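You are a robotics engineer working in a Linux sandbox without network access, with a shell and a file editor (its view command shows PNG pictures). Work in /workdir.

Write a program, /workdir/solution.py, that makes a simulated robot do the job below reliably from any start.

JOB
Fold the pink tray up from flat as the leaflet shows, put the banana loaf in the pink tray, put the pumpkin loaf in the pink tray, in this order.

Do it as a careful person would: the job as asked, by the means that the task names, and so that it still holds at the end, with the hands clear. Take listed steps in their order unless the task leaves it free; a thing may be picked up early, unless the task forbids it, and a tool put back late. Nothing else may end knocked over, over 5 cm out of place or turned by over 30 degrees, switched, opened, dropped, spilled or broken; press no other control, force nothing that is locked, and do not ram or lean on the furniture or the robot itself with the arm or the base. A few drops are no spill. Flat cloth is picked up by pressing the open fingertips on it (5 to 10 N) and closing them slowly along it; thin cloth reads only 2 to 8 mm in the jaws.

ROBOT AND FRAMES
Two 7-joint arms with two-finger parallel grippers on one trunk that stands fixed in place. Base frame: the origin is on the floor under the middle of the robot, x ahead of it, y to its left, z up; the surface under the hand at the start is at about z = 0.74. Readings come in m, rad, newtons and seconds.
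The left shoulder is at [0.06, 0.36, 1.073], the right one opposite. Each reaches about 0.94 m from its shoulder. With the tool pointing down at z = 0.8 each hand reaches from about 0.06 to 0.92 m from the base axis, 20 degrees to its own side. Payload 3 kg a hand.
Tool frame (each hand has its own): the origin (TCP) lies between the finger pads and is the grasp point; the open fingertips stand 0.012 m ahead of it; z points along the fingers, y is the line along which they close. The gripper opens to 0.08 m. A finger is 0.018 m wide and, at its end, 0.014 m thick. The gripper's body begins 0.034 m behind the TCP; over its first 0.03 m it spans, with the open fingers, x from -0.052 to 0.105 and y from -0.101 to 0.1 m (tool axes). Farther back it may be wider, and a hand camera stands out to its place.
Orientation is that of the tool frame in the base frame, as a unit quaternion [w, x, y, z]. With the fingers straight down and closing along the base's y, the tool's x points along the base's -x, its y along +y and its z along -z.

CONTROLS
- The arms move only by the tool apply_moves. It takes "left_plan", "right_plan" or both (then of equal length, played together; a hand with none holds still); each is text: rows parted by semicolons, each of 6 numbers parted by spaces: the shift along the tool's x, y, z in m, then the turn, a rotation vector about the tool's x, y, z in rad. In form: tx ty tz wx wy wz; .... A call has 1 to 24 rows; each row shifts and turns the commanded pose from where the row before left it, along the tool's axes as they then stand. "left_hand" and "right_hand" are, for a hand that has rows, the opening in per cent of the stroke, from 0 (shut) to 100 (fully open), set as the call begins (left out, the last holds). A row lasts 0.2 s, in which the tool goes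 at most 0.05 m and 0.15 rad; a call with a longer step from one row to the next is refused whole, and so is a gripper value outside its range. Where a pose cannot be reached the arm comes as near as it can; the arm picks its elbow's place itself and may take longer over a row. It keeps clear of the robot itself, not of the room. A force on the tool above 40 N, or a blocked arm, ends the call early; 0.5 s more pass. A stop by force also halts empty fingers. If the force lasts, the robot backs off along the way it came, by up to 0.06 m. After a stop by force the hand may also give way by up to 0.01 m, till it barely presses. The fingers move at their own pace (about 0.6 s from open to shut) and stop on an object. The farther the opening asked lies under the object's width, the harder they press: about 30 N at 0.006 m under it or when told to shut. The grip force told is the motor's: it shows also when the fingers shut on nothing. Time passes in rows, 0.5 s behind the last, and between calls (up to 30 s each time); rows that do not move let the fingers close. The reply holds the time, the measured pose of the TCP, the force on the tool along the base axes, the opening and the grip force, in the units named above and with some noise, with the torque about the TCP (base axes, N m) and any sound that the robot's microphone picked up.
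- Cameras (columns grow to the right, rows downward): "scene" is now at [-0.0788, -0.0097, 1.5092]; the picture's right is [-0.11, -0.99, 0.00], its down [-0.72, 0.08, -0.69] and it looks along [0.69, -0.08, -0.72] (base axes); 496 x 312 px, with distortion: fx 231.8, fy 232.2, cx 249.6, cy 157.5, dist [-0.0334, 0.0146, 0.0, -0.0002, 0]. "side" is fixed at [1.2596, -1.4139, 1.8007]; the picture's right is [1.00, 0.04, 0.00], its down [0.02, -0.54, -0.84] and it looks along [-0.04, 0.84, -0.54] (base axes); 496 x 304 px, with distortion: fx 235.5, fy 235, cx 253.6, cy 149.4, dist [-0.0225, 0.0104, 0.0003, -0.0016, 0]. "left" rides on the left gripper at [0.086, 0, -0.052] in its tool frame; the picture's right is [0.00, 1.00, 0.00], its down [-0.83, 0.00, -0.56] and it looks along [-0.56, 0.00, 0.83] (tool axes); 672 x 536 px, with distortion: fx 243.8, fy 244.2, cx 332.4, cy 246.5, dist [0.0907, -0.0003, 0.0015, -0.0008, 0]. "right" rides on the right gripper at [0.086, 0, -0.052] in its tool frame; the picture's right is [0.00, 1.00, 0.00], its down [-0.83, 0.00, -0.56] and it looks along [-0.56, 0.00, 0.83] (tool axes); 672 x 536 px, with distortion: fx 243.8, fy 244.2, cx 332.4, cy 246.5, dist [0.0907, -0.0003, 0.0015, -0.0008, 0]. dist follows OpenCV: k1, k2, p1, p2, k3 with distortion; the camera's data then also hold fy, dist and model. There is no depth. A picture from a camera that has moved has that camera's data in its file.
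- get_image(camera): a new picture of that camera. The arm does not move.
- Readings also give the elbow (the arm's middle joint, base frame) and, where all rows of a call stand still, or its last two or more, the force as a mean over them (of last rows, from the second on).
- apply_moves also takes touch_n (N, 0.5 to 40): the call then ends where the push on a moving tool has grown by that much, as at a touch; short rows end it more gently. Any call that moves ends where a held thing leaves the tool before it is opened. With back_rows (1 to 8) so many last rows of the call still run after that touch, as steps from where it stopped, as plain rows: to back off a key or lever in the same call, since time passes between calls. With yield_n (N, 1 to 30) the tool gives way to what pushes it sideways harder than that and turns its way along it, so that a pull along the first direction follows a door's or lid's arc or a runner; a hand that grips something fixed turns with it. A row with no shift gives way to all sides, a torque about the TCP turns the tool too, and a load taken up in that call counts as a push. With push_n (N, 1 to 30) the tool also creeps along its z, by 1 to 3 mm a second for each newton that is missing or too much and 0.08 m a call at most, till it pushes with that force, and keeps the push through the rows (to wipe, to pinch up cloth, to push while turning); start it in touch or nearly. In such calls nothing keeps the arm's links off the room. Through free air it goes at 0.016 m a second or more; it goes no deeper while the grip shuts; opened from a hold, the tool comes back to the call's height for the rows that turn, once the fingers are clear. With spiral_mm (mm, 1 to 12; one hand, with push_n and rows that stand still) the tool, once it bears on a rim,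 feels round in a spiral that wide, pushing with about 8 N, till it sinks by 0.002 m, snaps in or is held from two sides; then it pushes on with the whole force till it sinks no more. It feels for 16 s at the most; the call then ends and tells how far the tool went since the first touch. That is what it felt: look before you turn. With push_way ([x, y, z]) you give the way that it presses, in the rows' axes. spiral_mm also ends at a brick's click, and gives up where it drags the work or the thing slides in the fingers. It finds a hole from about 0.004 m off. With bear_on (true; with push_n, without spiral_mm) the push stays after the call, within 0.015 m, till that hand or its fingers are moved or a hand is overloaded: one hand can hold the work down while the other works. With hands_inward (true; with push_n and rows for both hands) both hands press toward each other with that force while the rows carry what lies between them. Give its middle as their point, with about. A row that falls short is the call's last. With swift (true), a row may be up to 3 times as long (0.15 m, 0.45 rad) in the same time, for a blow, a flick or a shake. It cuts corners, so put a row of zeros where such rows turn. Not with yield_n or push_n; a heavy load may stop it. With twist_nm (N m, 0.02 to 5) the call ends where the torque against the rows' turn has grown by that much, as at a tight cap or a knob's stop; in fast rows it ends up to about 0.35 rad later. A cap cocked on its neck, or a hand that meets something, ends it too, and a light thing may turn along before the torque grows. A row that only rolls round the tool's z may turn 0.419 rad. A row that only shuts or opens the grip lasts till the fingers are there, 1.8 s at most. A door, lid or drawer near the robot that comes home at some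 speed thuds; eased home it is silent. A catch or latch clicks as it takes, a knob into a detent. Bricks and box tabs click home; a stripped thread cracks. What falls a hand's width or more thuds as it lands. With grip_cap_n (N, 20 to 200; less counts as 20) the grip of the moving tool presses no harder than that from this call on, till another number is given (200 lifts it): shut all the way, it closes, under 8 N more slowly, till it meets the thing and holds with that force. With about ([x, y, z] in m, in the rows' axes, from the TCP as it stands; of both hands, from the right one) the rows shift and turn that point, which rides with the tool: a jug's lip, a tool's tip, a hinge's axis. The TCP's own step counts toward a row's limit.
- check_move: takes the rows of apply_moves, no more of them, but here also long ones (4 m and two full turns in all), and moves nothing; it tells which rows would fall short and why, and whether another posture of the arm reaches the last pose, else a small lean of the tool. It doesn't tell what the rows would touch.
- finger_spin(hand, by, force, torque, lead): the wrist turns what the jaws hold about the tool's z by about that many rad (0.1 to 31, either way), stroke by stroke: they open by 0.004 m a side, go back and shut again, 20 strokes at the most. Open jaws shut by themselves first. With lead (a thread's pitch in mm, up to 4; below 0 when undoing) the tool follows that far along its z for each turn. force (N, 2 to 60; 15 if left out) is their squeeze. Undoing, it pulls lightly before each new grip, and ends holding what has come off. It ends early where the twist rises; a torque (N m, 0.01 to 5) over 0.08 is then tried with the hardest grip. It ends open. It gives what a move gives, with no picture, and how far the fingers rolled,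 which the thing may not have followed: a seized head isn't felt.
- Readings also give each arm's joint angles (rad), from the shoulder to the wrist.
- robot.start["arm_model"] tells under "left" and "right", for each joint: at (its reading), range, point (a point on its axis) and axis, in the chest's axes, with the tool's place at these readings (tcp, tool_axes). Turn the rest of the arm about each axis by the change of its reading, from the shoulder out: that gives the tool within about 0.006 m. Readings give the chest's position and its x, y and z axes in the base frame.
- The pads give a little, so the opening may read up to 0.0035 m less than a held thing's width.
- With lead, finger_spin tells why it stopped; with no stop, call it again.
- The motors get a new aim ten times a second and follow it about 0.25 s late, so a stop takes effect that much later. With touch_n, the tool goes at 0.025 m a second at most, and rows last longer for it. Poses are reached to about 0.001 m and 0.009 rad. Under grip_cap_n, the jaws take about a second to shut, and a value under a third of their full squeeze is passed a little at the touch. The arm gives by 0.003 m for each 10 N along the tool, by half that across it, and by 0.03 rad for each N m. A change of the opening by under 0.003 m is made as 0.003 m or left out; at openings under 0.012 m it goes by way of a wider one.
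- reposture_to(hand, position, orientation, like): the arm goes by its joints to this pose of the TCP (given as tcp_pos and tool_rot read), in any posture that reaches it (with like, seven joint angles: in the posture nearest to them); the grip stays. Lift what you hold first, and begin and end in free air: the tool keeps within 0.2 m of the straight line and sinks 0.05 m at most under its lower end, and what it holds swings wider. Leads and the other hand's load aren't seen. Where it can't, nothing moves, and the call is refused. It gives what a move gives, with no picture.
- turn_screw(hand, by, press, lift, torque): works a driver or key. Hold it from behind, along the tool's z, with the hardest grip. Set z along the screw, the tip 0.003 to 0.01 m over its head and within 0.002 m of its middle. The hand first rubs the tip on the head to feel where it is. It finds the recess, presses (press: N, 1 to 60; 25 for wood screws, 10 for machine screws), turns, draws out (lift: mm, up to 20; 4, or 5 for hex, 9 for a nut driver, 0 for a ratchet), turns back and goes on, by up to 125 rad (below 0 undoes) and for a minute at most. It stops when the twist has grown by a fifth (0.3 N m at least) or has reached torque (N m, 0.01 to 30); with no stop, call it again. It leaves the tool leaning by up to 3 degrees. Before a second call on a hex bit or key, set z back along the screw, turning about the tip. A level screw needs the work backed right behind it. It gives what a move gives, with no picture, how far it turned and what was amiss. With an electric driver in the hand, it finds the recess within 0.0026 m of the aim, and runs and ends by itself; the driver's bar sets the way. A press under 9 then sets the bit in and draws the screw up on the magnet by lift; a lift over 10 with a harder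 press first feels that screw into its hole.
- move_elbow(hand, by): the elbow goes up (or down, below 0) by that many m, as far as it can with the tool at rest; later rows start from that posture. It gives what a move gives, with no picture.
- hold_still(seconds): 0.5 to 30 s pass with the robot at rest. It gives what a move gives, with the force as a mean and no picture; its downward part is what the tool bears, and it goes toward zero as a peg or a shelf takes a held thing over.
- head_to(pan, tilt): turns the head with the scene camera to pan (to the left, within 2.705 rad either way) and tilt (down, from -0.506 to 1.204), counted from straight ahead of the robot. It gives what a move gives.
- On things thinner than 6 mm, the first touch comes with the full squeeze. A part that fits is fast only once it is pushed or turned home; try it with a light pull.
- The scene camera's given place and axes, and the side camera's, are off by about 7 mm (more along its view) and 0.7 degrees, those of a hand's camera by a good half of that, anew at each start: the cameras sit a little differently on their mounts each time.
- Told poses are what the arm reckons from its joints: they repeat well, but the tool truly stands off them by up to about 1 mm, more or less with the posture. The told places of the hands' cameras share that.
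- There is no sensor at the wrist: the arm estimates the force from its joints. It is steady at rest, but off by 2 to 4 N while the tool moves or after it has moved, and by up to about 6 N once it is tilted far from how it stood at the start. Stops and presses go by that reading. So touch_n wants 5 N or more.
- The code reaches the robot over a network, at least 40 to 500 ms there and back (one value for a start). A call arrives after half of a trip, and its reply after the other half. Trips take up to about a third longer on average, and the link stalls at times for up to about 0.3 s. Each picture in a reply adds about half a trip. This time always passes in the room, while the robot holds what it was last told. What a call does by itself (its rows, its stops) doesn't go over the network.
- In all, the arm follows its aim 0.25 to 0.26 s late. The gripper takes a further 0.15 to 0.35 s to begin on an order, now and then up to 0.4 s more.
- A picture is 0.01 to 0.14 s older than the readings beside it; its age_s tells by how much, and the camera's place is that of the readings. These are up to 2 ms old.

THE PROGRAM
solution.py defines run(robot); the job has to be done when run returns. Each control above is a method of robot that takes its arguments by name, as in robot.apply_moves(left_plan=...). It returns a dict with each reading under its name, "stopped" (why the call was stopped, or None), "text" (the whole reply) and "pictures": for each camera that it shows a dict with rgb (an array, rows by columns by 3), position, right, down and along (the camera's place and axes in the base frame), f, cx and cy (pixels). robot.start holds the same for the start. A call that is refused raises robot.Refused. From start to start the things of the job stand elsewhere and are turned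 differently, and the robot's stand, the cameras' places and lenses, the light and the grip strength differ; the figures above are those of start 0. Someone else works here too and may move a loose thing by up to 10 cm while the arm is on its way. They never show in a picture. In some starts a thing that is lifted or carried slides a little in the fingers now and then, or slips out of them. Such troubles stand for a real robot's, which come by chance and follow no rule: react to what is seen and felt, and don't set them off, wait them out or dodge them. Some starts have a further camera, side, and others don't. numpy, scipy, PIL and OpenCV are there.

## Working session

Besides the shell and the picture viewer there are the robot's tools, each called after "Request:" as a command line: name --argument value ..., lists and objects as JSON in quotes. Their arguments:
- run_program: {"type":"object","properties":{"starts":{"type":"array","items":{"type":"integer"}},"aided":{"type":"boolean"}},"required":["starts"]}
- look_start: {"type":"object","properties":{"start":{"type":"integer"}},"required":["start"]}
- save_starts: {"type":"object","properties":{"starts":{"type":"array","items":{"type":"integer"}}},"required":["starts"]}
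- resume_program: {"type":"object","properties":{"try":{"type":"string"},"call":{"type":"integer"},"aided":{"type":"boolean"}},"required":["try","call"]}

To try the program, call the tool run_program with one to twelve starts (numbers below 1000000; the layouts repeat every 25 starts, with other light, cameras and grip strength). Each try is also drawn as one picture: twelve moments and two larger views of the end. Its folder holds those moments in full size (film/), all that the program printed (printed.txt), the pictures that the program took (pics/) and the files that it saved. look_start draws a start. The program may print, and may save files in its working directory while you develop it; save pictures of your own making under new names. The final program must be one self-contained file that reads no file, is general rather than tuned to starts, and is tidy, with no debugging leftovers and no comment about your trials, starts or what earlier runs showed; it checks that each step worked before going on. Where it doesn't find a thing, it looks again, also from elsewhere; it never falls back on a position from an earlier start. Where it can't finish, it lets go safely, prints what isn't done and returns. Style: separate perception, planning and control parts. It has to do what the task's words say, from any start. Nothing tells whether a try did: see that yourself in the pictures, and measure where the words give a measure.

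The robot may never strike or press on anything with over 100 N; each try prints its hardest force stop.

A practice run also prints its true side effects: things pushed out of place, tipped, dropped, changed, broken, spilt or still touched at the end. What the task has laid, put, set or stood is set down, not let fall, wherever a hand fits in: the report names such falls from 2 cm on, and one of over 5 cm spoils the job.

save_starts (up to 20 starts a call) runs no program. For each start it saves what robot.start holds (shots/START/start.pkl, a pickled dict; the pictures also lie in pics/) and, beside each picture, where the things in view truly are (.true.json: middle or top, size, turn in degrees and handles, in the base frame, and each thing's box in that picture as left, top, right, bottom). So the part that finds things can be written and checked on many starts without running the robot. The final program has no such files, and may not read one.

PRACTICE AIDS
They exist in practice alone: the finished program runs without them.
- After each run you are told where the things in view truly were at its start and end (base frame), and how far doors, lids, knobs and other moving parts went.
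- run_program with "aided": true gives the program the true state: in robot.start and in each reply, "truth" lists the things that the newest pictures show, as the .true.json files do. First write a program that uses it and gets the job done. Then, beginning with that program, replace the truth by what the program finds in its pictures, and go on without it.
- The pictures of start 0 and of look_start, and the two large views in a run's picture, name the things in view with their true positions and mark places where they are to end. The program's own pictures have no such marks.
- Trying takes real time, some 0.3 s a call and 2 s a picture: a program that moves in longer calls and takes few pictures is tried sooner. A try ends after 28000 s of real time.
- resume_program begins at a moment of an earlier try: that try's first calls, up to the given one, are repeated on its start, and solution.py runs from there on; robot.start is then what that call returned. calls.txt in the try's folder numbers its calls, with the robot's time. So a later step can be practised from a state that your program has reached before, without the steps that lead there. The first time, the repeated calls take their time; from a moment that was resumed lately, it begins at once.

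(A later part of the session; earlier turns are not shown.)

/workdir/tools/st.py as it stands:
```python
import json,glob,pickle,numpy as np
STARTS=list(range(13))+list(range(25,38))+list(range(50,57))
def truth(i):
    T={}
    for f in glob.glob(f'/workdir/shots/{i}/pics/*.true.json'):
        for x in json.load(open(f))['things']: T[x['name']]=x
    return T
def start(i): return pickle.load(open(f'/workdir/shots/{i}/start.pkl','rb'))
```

```bash
cd /workdir && for f in e1 e2 e3 e4 e5 e6 e7; do echo "=== $f"; cat tools/$f.py | head -60; done; cat runs/030_start0/calls.txt | tail -5; python3 - <<'E'
import sys; sys.path.insert(0,'tools')
from st import *
T=truth(0)
for k,v in T.items(): print(k,{a:b for a,b in v.items() if a not in('name','box')})
s=start(0); print(s.keys()); print(s['text'][:1500])
E
```

```text
=== e1
def run(robot):
    b=Bot(robot)
    print([m for m in dir(robot) if not m.startswith('_')])
    print(type(robot.start['truth']))
    c=np.array(b.T['pink tray']['centre'])
    rep=b.go(left=([c[0]-0.02,c[1]+0.05,0.95],DOWN),right=([0.55,-0.2,0.95],DOWN),say='a')
    print(rep.keys()); print(rep['text']); print(list(rep['pictures']))
    b.pic('left')
    b.go(left=([c[0]+0.08,c[1],0.90],DOWN@rv([0,0.5,0])),lo=0.0,say='b')
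    rep=robot.get_image(camera='left'); print(rep['text']); print(rep.keys())
    b.go(left=([c[0],c[1]+0.03,0.77],DOWN),say='c')
    b.go(left=([c[0],c[1]+0.03,0.745],DOWN),v=0.002,touch_n=6,say='touch')
    print(b.last['text'])
    b.go(left=b.cmd['left'],still=3,say='still')
    b.go(left=(b.cmd['left'][0]+[0,0,0.02],DOWN),still=3,say='up')
    b.go(left=([c[0]-0.16,c[1]+0.03,0.77],DOWN),say='c')
    b.go(left=([c[0]-0.16,c[1]+0.03,0.745],DOWN),v=0.002,touch_n=6,say='touch')
    b.go(left=b.cmd['left'],still=3,say='still')
    b.pic('left')
    for i in range(4):
        b.go(left=(b.cmd['left'][0]+[0,0,0.0005],DOWN),still=3,say='up')
    b.go(left=([0.55,0.1,0.9],rz(np.pi/2)@DOWN),lo=0.04,say='c')
    b.go(right=([0.55,-0.12,0.95],rv([0.9,0,0])@rz(np.pi/2)@DOWN),say='c')
    b.pic('right')
    b.go(left=([0.55,0.1,0.9],DOWN),say='c')
    b.pic('right')
=== e2
def run(robot):
    try: run2(robot)
    except SystemExit: print('abort')
def run2(robot):
    print(robot.check_move(left_plan='0 0 0.01 0 0 0')); print(robot.check_move(left_plan='0 -0.5 0.0 0 0 0')['text'])
    b=Bot(robot); F=tray_frame(b); tip=[0,0,0.012]
    RL=tool(180,(0,-10,0)); X=0.066
    b.go(left=at(F,[-0.065,0.03,0.1],RL,tip),lo=0.08)
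    b.go(left=at(F,[-0.065,0.03,0.012],RL,tip))
    b.go(left=at(F,[-0.065,0.03,-0.004],RL,tip),v=0.002,touch_n=6)
    b.go(left=b.cmd['left'],still=6,push_n=25,bear_on=True,say='hold')
    RR=tool(0); loc=np.array([0,0.014*np.sign(RR[1,1]),0.012]); force=10
    b.go(right=at(F,[X,-0.142,0.08],RR,loc),ro=0)
    b.go(right=at(F,[X,-0.142,0.008],RR,loc))
    b.go(right=at(F,[X,-0.142,-0.004],RR,loc),v=0.002,touch_n=6)
    p,R=b.pose('right'); z0=F.inv(p+R@loc)[2]
    b.go(right=at(F,[X,-0.131,z0-0.0003],RR,loc),v=0.003)
    way=list((F.R@RR).T@F.R@np.array([0,1,0])); out=[]
    def show():
        p,R=b.pose('right'); q=F.inv(p+R@loc)*1e3; f=b.force('right'); a=b.T['pink tray front wall']['now']
        out.append('(%.1f %.1f|%.1f %.1f|%.1f)'%(q[1],q[2],-f[0],f[2],a)); b.sync('right'); return a,q
    b.go(right=b.cmd['right'],still=5,push_n=force,push_way=way); show()
    for i in range(12):
        p,R=b.cmd['right']
        b.go(right=(p+[0,0,0.003],R),v=0.001,push_n=force,push_way=way); a,q=show()
        if q[2]>5 and a<1.5 or a>32: break
    print(' '.join(out)); b.angles(); b.pic('right')
    if a<20: return
    b.go(right=at(F,[X,-0.145,q[2]/1e3],RR,loc),v=0.004); b.angles('released')
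=== e3
def run(robot):
    try: run2(robot)
    except SystemExit: print('abort')
def run2(robot):
    b=Bot(robot); tip=[0,0,0.012]
    p,R=b.cmd['left']; q,Q=b.cmd['right']; b.go(left=(p+[0,0,0.06],R),right=(q+[-0.03,-0.05,0.03],Q),v=0.01); b.sync('left'); b.pic('right'); F=tray_frame(b)
    RL=tool(90); X=0.075
    b.go(left=at(F,[-0.125,0.005,0.06],RL,tip),lo=0.08)
    b.go(left=at(F,[-0.125,0.005,0.012],RL,tip))
    b.go(left=at(F,[-0.125,0.005,-0.004],RL,tip),v=0.002,touch_n=6)
    p,R=b.cmd['left']; b.go(left=(p-[0,0,0.008],R),v=0.001,say='hold')
    RR=tool(0); loc=np.array([0,0.014*np.sign(RR[1,1]),0.012]); out=[]
    def show():
        p,R=b.pose('right'); q=tray_frame(b).inv(p+R@loc)*1e3; f=b.force('right'); t=b.T['pink tray']; a=b.T['pink tray front wall']['now']
        out.append('(%.1f %.1f|%.1f %.1f|%.1f %d)'%(q[1],q[2],-f[0],f[2],a,t['tilt'])); return a,q
    def to(Y,z,v=0.004): b.go(right=at(tray_frame(b),[X,Y,z],RR,loc),v=v,still=2); show()
    def arc(*A):
        for a in A:
            a=np.radians(a); to(-0.079-0.04*np.cos(a),0.002+0.04*np.sin(a))
    def rel():
        to(-0.125,0.02); print(' '.join(out)); out.clear(); b.angles('rel')
    to(-0.135,0.05);to(-0.135,0.018)
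    arc(35,50,65,80,95); arc(70,45); rel()
    arc(45,70,95,110,125); arc(95,70); rel()
    arc(60,95,125,140,155); arc(125,95,70); rel()
    arc(70,95,125,155,168); arc(150,125,95,70); rel()
    arc(70,95,125,155,168); b.note(robot.hold_still(seconds=20)); show(); arc(150,125,95,70); rel()
    b.note(robot.hold_still(seconds=20)); b.angles('20s')
=== e4
def main(robot):
    b=Bot(robot); stops=0
    for op,lean,depth in ((0.08,(0,-10,0),3),(0.08,(0,10,0),3),(0,(0,-10,0),3),(0,(8,-10,0),3),(0,(8,-10,0),6),(0.08,(0,-10,0),6),(0.08,(0,-20,0),1.5),(0,(0,0,0),3)):
        F=b.tray(); o=[]
        b.go(left=F.pose([0,0,0.04],180,lean),lo=op); b.go(left=F.pose([0,0,0.012],180,lean),still=3)
        b.go(left=F.pose([0,0,-0.004],180,lean),v=0.002,touch_n=5)
        p=b.cmd['left'].shifted([0,0,-depth/1e3]); b.go(left=p,v=0.002); o.append('N=%.1f'%b.force('left')[2])
        try:
            for d in ([-0.06,0,0],[0,0.04,0],[0.06,0,0],[0,-0.04,0]):
                A=b.tray(); p=p.shifted(d); b.go(left=p,v=0.006); B=b.tray()
                o.append('%.0f%% %.0fdeg N=%.1f|'%(100*(B.c-A.c)@d/np.dot(d,d),B.yaw-A.yaw,b.force('left')[2]))
        except Abort: o.append('STOP')
        print(op,lean,depth,' '.join(o))
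        b.go(left=b.cmd['left'].shifted([0,0,0.04])); b.sync('left')
=== e5
def touch(b,h,F,pt,heading,lean=(0,0,0),local=(0,0,TIP),op=None):
    b.move(h,F.pose([pt[0],pt[1],0.05],heading,lean,local),opening=op); b.move(h,F.pose([pt[0],pt[1],0.011],heading,lean,local),still=2)
    b.move(h,F.pose([pt[0],pt[1],-0.005],heading,lean,local),v=0.002,touch_n=5)
    return b.cmd[h].point(local)[2]-F.c[2]
def main(robot):
    b=Bot(robot); F=b.tray()
    b.go(left=b.cmd['left'].shifted([-0.1,0.05,0]))
    lean=(0,8,0)
    touch(b,'right',F,[0,-0.125],180,lean,op=0.08)
    for name,heading,local,y in (('side',180,(-0.009,0,TIP),0.02),('outer',90,(0,0.014,TIP),0.0),('corner',135,(-0.009,0.014,TIP),0.02)):
      for dz,delta in ((0,0),(0,1.5),(0,3),(0,5),(0.7,2)):
        F=b.tray()
        z=touch(b,'left',F,[-0.14,y],heading,local=local,op=0)+dz/1e3
        b.go(right=b.cmd['right'].shifted([0,0,-0.009]),v=0.003); F=b.tray()
        R=0.051-delta/1e3; P=lambda a:F.pose([-0.079-R*np.cos(rad(a)),y,z+R*np.sin(rad(a))],heading,local=local)
        b.go(left=[P(0)],v=0.004); f0=b.force('left')
        b.go(left=[P(5),P(10),P(15)],v=0.003); G=b.tray()
        print(name,dz,delta,'z',round(z*1e3,1),f0,b.force('left'),b.force('right'),'angle',b.hinges()['F'],'moved',F.into(G.c)[:2]*1e3,G.yaw-F.yaw)
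        b.go(left=F.pose([-0.145,y,0.015],heading,local=local),v=0.01)
        if b.hinges()['F']>0.5:
            b.go(left=[F.pose([-0.145,y,0.03],heading,local=local),F.pose([-0.115,y,0.03],heading),F.pose([-0.115,y,0.002],heading)],v=0.01,still=2)
            b.go(left=F.pose([-0.115,y,0.03],heading)); print('back to',b.hinges()['F'])
=== e6
def main(robot):
    b=Bot(robot); y0=0.19; x0=EDGE+0.096
    for h,n in(('left',60),('right',180)): b.cmd[h]=Pose.read(b.last[h+'_tcp_pos'],b.last[h+'_tool_rot'],n)
    flap(b,True); b.pic('right')
=== e7
def g(b): return '%.1f/%.0f%s'%(b.last['right_opening']*1e3,b.last['right_finger_force'],'S' if b.last['stopped'] else '')
def main(robot):
    b=Bot(robot)
    for h,n in(('left',180),('right',180)): b.cmd[h]=Pose.read(b.last[h+'_tcp_pos'],b.last[h+'_tool_rot'],n)
    b.go(right=Pose([0.6,-0.2,0.9],282)); b.pic('right')
    for name,V in(('banana loaf',((0.08,0.0495,{},0),(0.056,0.0495,{},0),(0.066,0.0495,{'touch_n':30},1),(0.066,0.0495,{},2))),('pumpkin loaf',((0.066,0.0495,{'yield_n':30},0),(0.066,0.0495,{'swift':True},0),(0.066,0.0495,{},1),(0.08,0.044,{},0)))):
        t=b.T[name]; L=Frame(t['centre'][0],t['centre'][1],t['yaw']); Q=L.pose([0,0,0.032],180)
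        b.go(right=[L.pose([0,0,0.1],180),Q],ro=0.066,v=0.025)
        for o0,o,kw,mv in V:
            s=[]
            for i in range(10):
                b.go(right=Q,ro=o0,still=1); t0=b.last['time_s']
                b.go(right=[Q,Q.shifted([0,0,0.0006]),[Q,Q,Q,Q,Q,Q]][mv],ro=o,**kw); s.append(g(b)+'@%.1f'%(b.last['time_s']-t0))
            print(o0,o,kw,mv,' '.join(s))
        b.go(right=Q,ro=0.07,still=2); up(b,'right',0.07)
298 414.4 s get_image
299 415.6 s apply_moves
300 415.7 s get_image
301 418.7 s apply_moves
302 418.8 s get_image
pink tray {'centre': [0.682, 0.131, 0.741], 'size': [0.166, 0.158, 0.003], 'yaw': -91.0, 'tilt': 0, 'foot_top_z': [0.74, 0.743]}
banana loaf {'centre': [0.662, -0.221, 0.771], 'size': [0.112, 0.054, 0.046], 'yaw': 102.0, 'tilt': 0, 'foot_top_z': [0.748, 0.794]}
pink tray inside {'top': [0.686, 0.131, 0.743], 'size': [0.122, 0.131], 'yaw': -91.0}
pumpkin loaf {'centre': [0.572, -0.239, 0.771], 'size': [0.112, 0.054, 0.046], 'yaw': 102.0, 'tilt': 0, 'foot_top_z': [0.748, 0.794]}
loaf board {'centre': [0.617, -0.23, 0.744], 'size': [0.17, 0.19, 0.008], 'yaw': 102.0, 'tilt': 0, 'foot_top_z': [0.74, 0.748]}
pink tray left front ear {'centre': [0.58, 0.248, 0.741], 'handles': [[0.584, 0.279, 0.741]], 'moves': 'turns', 'axis': [1.0, -0.01, 0.0], 'pivot': [0.577, 0.212, 0.741], 'now': 0.0, 'shut_open': [90.0, 0.0]}
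pink tray left outer wall {'centre': [0.684, 0.241, 0.741], 'moves': 'turns', 'axis': [1.0, -0.01, 0.0], 'pivot': [0.684, 0.214, 0.741], 'now': 0.0, 'shut_open': [90.0, 0.0]}
pink tray left wall top {'centre': [0.684, 0.271, 0.741], 'moves': 'turns', 'axis': [1.0, -0.01, 0.0], 'pivot': [0.684, 0.267, 0.741], 'now': 0.0, 'shut_open': [90.0, 0.0]}
pink tray left inner wall {'centre': [0.685, 0.3, 0.741], 'handles': [[0.685, 0.318, 0.741]], 'moves': 'turns', 'axis': [1.0, -0.01, 0.0], 'pivot': [0.684, 0.274, 0.741], 'now': 0.0, 'shut_open': [90.0, 0.0]}
pink tray front wall {'centre': [0.577, 0.132, 0.741], 'moves': 'turns', 'axis': [0.01, 1.0, 0.0], 'pivot': [0.604, 0.132, 0.741], 'now': 0.0, 'shut_open': [90.0, 0.0]}
pink tray left back ear {'centre': [0.788, 0.245, 0.741], 'handles': [[0.785, 0.276, 0.741]], 'moves': 'turns', 'axis': [1.0, -0.01, 0.0], 'pivot': [0.79, 0.209, 0.741], 'now': 0.0, 'shut_open': [90.0, 0.0]}
pink tray right front ear {'centre': [0.577, 0.017, 0.741], 'handles': [[0.58, -0.015, 0.741]], 'moves': 'turns', 'axis': [-1.0, 0.01, 0.0], 'pivot': [0.575, 0.052, 0.741], 'now': 0.0, 'shut_open': [90.0, 0.0]}
pink tray back wall {'centre': [0.788, 0.129, 0.741], 'moves': 'turns', 'axis': [-0.01, -1.0, 0.0], 'pivot': [0.761, 0.13, 0.741], 'now': -0.0, 'shut_open': [90.0, 0.0]}
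pink tray right inner wall {'centre': [0.68, -0.038, 0.741], 'handles': [[0.68, -0.057, 0.741]], 'moves': 'turns', 'axis': [-1.0, 0.01, 0.0], 'pivot': [0.681, -0.012, 0.741], 'now': 0.0, 'shut_open': [90.0, 0.0]}
pink tray right outer wall {'centre': [0.681, 0.021, 0.741], 'moves': 'turns', 'axis': [-1.0, 0.01, 0.0], 'pivot': [0.681, 0.047, 0.741], 'now': 0.0, 'shut_open': [90.0, 0.0]}
pink tray right wall top {'centre': [0.681, -0.009, 0.741], 'moves': 'turns', 'axis': [-1.0, 0.01, 0.0], 'pivot': [0.681, -0.006, 0.741], 'now': 0.0, 'shut_open': [90.0, 0.0]}
dict_keys(['stopped', 'text', 'time_s', 'left_tcp_pos', 'left_tool_rot', 'left_force', 'left_moment', 'left_opening', 'left_finger_force', 'left_joint angles', 'left_elbow', 'right_tcp_pos', 'right_tool_rot', 'right_force', 'right_moment', 'right_opening', 'right_finger_force', 'right_joint angles', 'right_elbow', 'chest position', 'chest axes', 'head pan, tilt', 'pictures', 'arm_model'])
time_s: 0.0
left_tcp_pos: [0.6021, 0.2377, 1.0519]
left_tool_rot: [0.0, -0.001, 1.0, 0.0]
left_force: [0.0, 0.0, 0.0]
left_moment: [0.0, 0.0, 0.0]
left_opening: 0.08
left_finger_force: 0.0
left_joint angles: [0.138, 0.042, 0.086, 2.068, -0.005, 1.03, 0.227]
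left_elbow: [0.154, 0.3401, 1.385]
right_tcp_pos: [0.4879, -0.2412, 0.9993]
right_tool_rot: [0.0, 0.0, 1.0, 0.0]
right_force: [0.0, 0.0, 0.0]
right_moment: [0.0, 0.0, 0.0]
right_opening: 0.08
right_finger_force: 0.0
right_joint angles: [0.154, -0.215, 0.117, 2.508, 0.033, 0.845, 0.246]
right_elbow: [0.0711, -0.348, 1.3989]
chest position: [-0.0001, -0.0001, 1.0731]
chest axes: [[1.0, 0.0, 0.0], [0.0, 1.0, 0.0], [0.0, 0.0, 1.0]]
head pan, tilt: [-0.113, 0.81]
```

View /workdir/start0/pics/000_left.png

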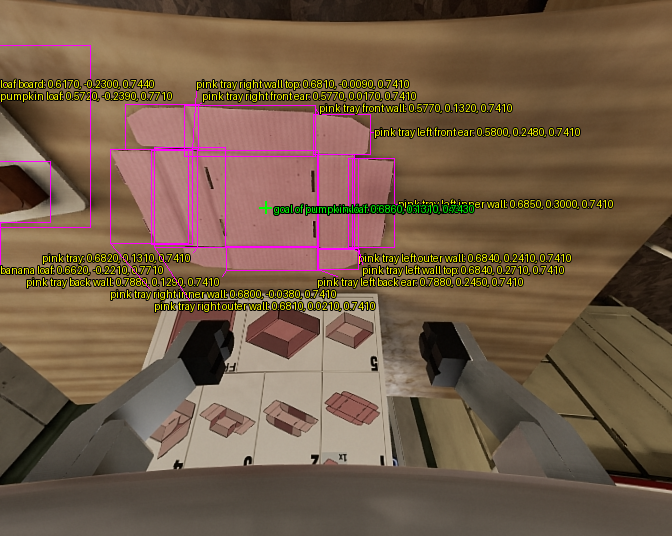

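```bash
cd /workdir && for r in runs/0{1,2,3}*; do echo $r $(ls $r/pics 2>/dev/null | grep png | tr '\n' ' '); done | cut -c1-260; ls runs/030_start0 runs/030_start0/pics | head -40; cat runs/030_start0/printed.txt | cut -c1-200 | head -70
```

```text
runs/010_start0 032_right.png
runs/011_start0 072_right.png
runs/012_start0 000_left.png 000_right.png 000_scene.png 000_side.png
runs/013_start0 000_left.png 000_right.png 000_scene.png 000_side.png
runs/014_start0 000_left.png 000_right.png 000_scene.png 000_side.png
runs/015_start0 000_left.png 000_right.png 000_scene.png 000_side.png
runs/016_start0 000_left.png 000_right.png 000_scene.png 000_side.png
runs/017_start0 000_left.png 000_right.png 000_scene.png 000_side.png
runs/018_start0 000_left.png 000_right.png 000_scene.png 000_side.png
runs/019_start0 000_left.png 000_right.png 000_scene.png 000_side.png
runs/020_start0 000_left.png 000_right.png 000_scene.png 000_side.png
runs/021_start0 000_left.png 000_right.png 000_scene.png 000_side.png
runs/022_start0 198_left.png
runs/023_start0
runs/024_start0 230_left.png 235_left.png 240_left.png 254_right.png
runs/025_start0 266_left.png
runs/026_start0
runs/027_start0
runs/028_start0
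runs/029_start0 314_left.png 319_left.png 324_left.png
runs/030_start0 345_right.png 346_scene.png 348_right.png 350_right.png
runs/031_start0 352_right.png
runs/032_start0 353_right.png 359_right.png 361_right.png 372_right.png 374_right.png
runs/033_start0 000_left.png 000_right.png 000_scene.png 000_side.png 002_right.png 042_right.png
runs/034_start0 000_left.png 000_right.png 000_scene.png 000_side.png 002_right.png 006_scene.png
runs/035_start0 000_left.png 000_right.png 000_scene.png 000_side.png 002_right.png 067_right.png
runs/036_start0 000_left.png 000_right.png 000_scene.png 000_side.png 002_right.png 035_right.png 038_right.png 040_right.png 043_right.png 082_right.png 084_right.png 087_right.png 089_right.png
runs/037_start0 000_left.png 000_right.png 000_scene.png 000_side.png 002_right.png
runs/030_start0:
calls.txt
film
film.png
pics
printed.txt
solution.py

runs/030_start0/pics:
345_right.json
345_right.png
346_scene.json
346_scene.png
348_right.json
348_right.png
350_right.json
350_right.png
#1 shut t=392.7 r p=[0.4966 0.1433 0.7692] err=[ 0.4 -0.3  1.1] F=[ 0.3 -0.6  1.5] op=0.0092/30 
#1 ANG shut B=88 BL=90 BR=90 F=88 FL=90 FR=90 L1=89 L3=90 R1=90 R2=71 R3=109 @ 0.5770 0.1890 -90.0 z0.742 tilt 0
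   NOTE 3 heard: click, click
#3 pull t=397.9 r p=[0.4974 0.1441 0.7665] err=[ 1.2  0.5 10.4] F=[-3.1 -5.3 19.6] op=0.0093/18 
#3 ANG pull B=89 BL=90 BR=90 F=89 FL=90 FR=90 L1=90 L3=90 R1=90 R2=81 R3=100 @ 0.5770 0.1890 -90.0 z0.742 tilt 0
#6 ANG flap B=89 BL=90 BR=90 F=89 FL=90 FR=90 L1=90 L3=90 R1=90 R2=81 R3=98 @ 0.5770 0.1890 -90.0 z0.741 tilt 0
#9 press t=409.8 r p=[0.4995 0.189  0.8079] err=[ 1.3 -0.5 12.8] F=[-1.2 -5.7 23.9] op=0.0000/21 
#10 ANG pressed B=89 BL=90 BR=90 F=89 FL=90 FR=90 L1=90 L3=90 R1=90 R2=89 R3=90 @ 0.5770 0.1890 -90.0 z0.741 tilt 0
```

```bash
cd /workdir && python3 - <<'E'
import sys; sys.path.insert(0,'tools')
from st import *
for i in range(13):
    T=truth(i); s=start(i)
    g=lambda n:(str(T[n]['centre'][:2])+' %.0f'%T[n]['yaw']) if n in T else None
    print(i,'tray',g('pink tray'),'board',g('loaf board'),'ban',g('banana loaf'),'pum',g('pumpkin loaf'),'L',np.round(s['left_tcp_pos'],2),'R',np.round(s['right_tcp_pos'],2),list(s['pictures']),[k for k in T if 'tray' not in k and 'loaf' not in k])
E
```

```text
0 tray [0.682, 0.131] -91 board [0.617, -0.23] 102 ban [0.662, -0.221] 102 pum [0.572, -0.239] 102 L [0.6  0.24 1.05] R [ 0.49 -0.24  1.  ] ['scene', 'right', 'left', 'side'] []
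1 tray [0.711, 0.183] 95 board [0.806, -0.25] 4 ban [0.809, -0.296] 4 pum [0.803, -0.205] 4 L [0.53 0.28 0.98] R [ 0.58 -0.24  1.06] ['scene', 'right', 'left', 'side'] []
2 tray [0.734, 0.159] 81 board [0.682, -0.246] -34 ban [0.656, -0.284] -34 pum [0.707, -0.208] -34 L [0.53 0.21 1.06] R [ 0.63 -0.22  0.98] ['scene', 'right', 'left', 'side'] []
3 tray [0.717, 0.211] -64 board [0.732, -0.277] 5 ban [0.736, -0.323] 5 pum [0.728, -0.231] 5 L [0.55 0.19 1.  ] R [ 0.61 -0.19  1.04] ['scene', 'right', 'left', 'side'] []
4 tray [0.703, 0.096] 63 board [0.626, -0.236] 89 ban [0.672, -0.237] 89 pum [0.58, -0.236] 89 L [0.62 0.17 0.98] R [ 0.51 -0.21  0.98] ['scene', 'right', 'left', 'side'] []
5 tray [0.742, 0.271] -72 board [0.733, -0.076] 90 ban [0.779, -0.076] 90 pum [0.687, -0.076] 90 L [0.31 0.7  1.  ] R [ 0.58 -0.13  1.02] ['scene', 'right', 'left', 'side'] []
6 tray [0.703, 0.038] -99 board [0.673, -0.285] -144 ban [0.645, -0.248] -144 pum [0.7, -0.322] -144 L [0.63 0.14 1.02] R [ 0.58 -0.28  1.06] ['scene', 'right', 'left', 'side'] []
7 tray [0.687, 0.094] 66 board [0.704, -0.28] 171 ban [0.712, -0.234] 171 pum [0.697, -0.325] 171 L [0.59 0.21 1.08] R [ 0.54 -0.33  1.02] ['scene', 'right', 'left', 'side'] []
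8 tray [0.704, 0.226] 128 board None ban [0.711, -0.059] 171 pum [0.697, -0.15] 171 L [0.49 0.32 0.99] R [ 0.4  -0.6   0.98] ['scene', 'right', 'left', 'side'] []
9 tray [0.718, 0.069] -86 board [0.664, -0.346] 111 ban [0.707, -0.33] 111 pum [0.621, -0.363] 111 L [0.55 0.2  1.04] R [ 0.59 -0.37  1.01] ['scene', 'right', 'left', 'side'] []
10 tray [0.675, 0.023] -48 board [0.6, -0.361] 80 ban [0.645, -0.369] 80 pum [0.555, -0.353] 80 L [0.67 0.14 1.03] R [ 0.52 -0.32  1.05] ['scene', 'right', 'left', 'side'] ['bake sale leaflet']
11 tray [0.723, 0.046] -83 board [0.65, -0.344] 44 ban [0.682, -0.377] 44 pum [0.618, -0.311] 44 L [0.52 0.13 0.99] R [ 0.51 -0.35  1.08] ['scene', 'right', 'left', 'side'] []
12 tray [0.678, 0.049] -104 board [0.714, -0.377] 107 ban [0.758, -0.364] 107 pum [0.67, -0.39] 107 L [0.48 0.07 0.99] R [ 0.54 -0.34  1.06] ['scene', 'right', 'left', 'side'] []
```

```bash
cd /workdir && python3 - <<'E'
from PIL import Image
fs=['runs/022_start0/pics/198_left.png','runs/024_start0/pics/230_left.png','runs/030_start0/pics/345_right.png','runs/032_start0/pics/372_right.png','runs/010_start0/pics/032_right.png','runs/030_start0/pics/350_right.png']
W=Image.new('RGB',(672*3,536*2))
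for i,f in enumerate(fs): W.paste(Image.open(f),(672*(i%3),536*(i//3)))
W.resize((1512,804)).save('tmp/m.png')
E
```

```text
(no output)
```

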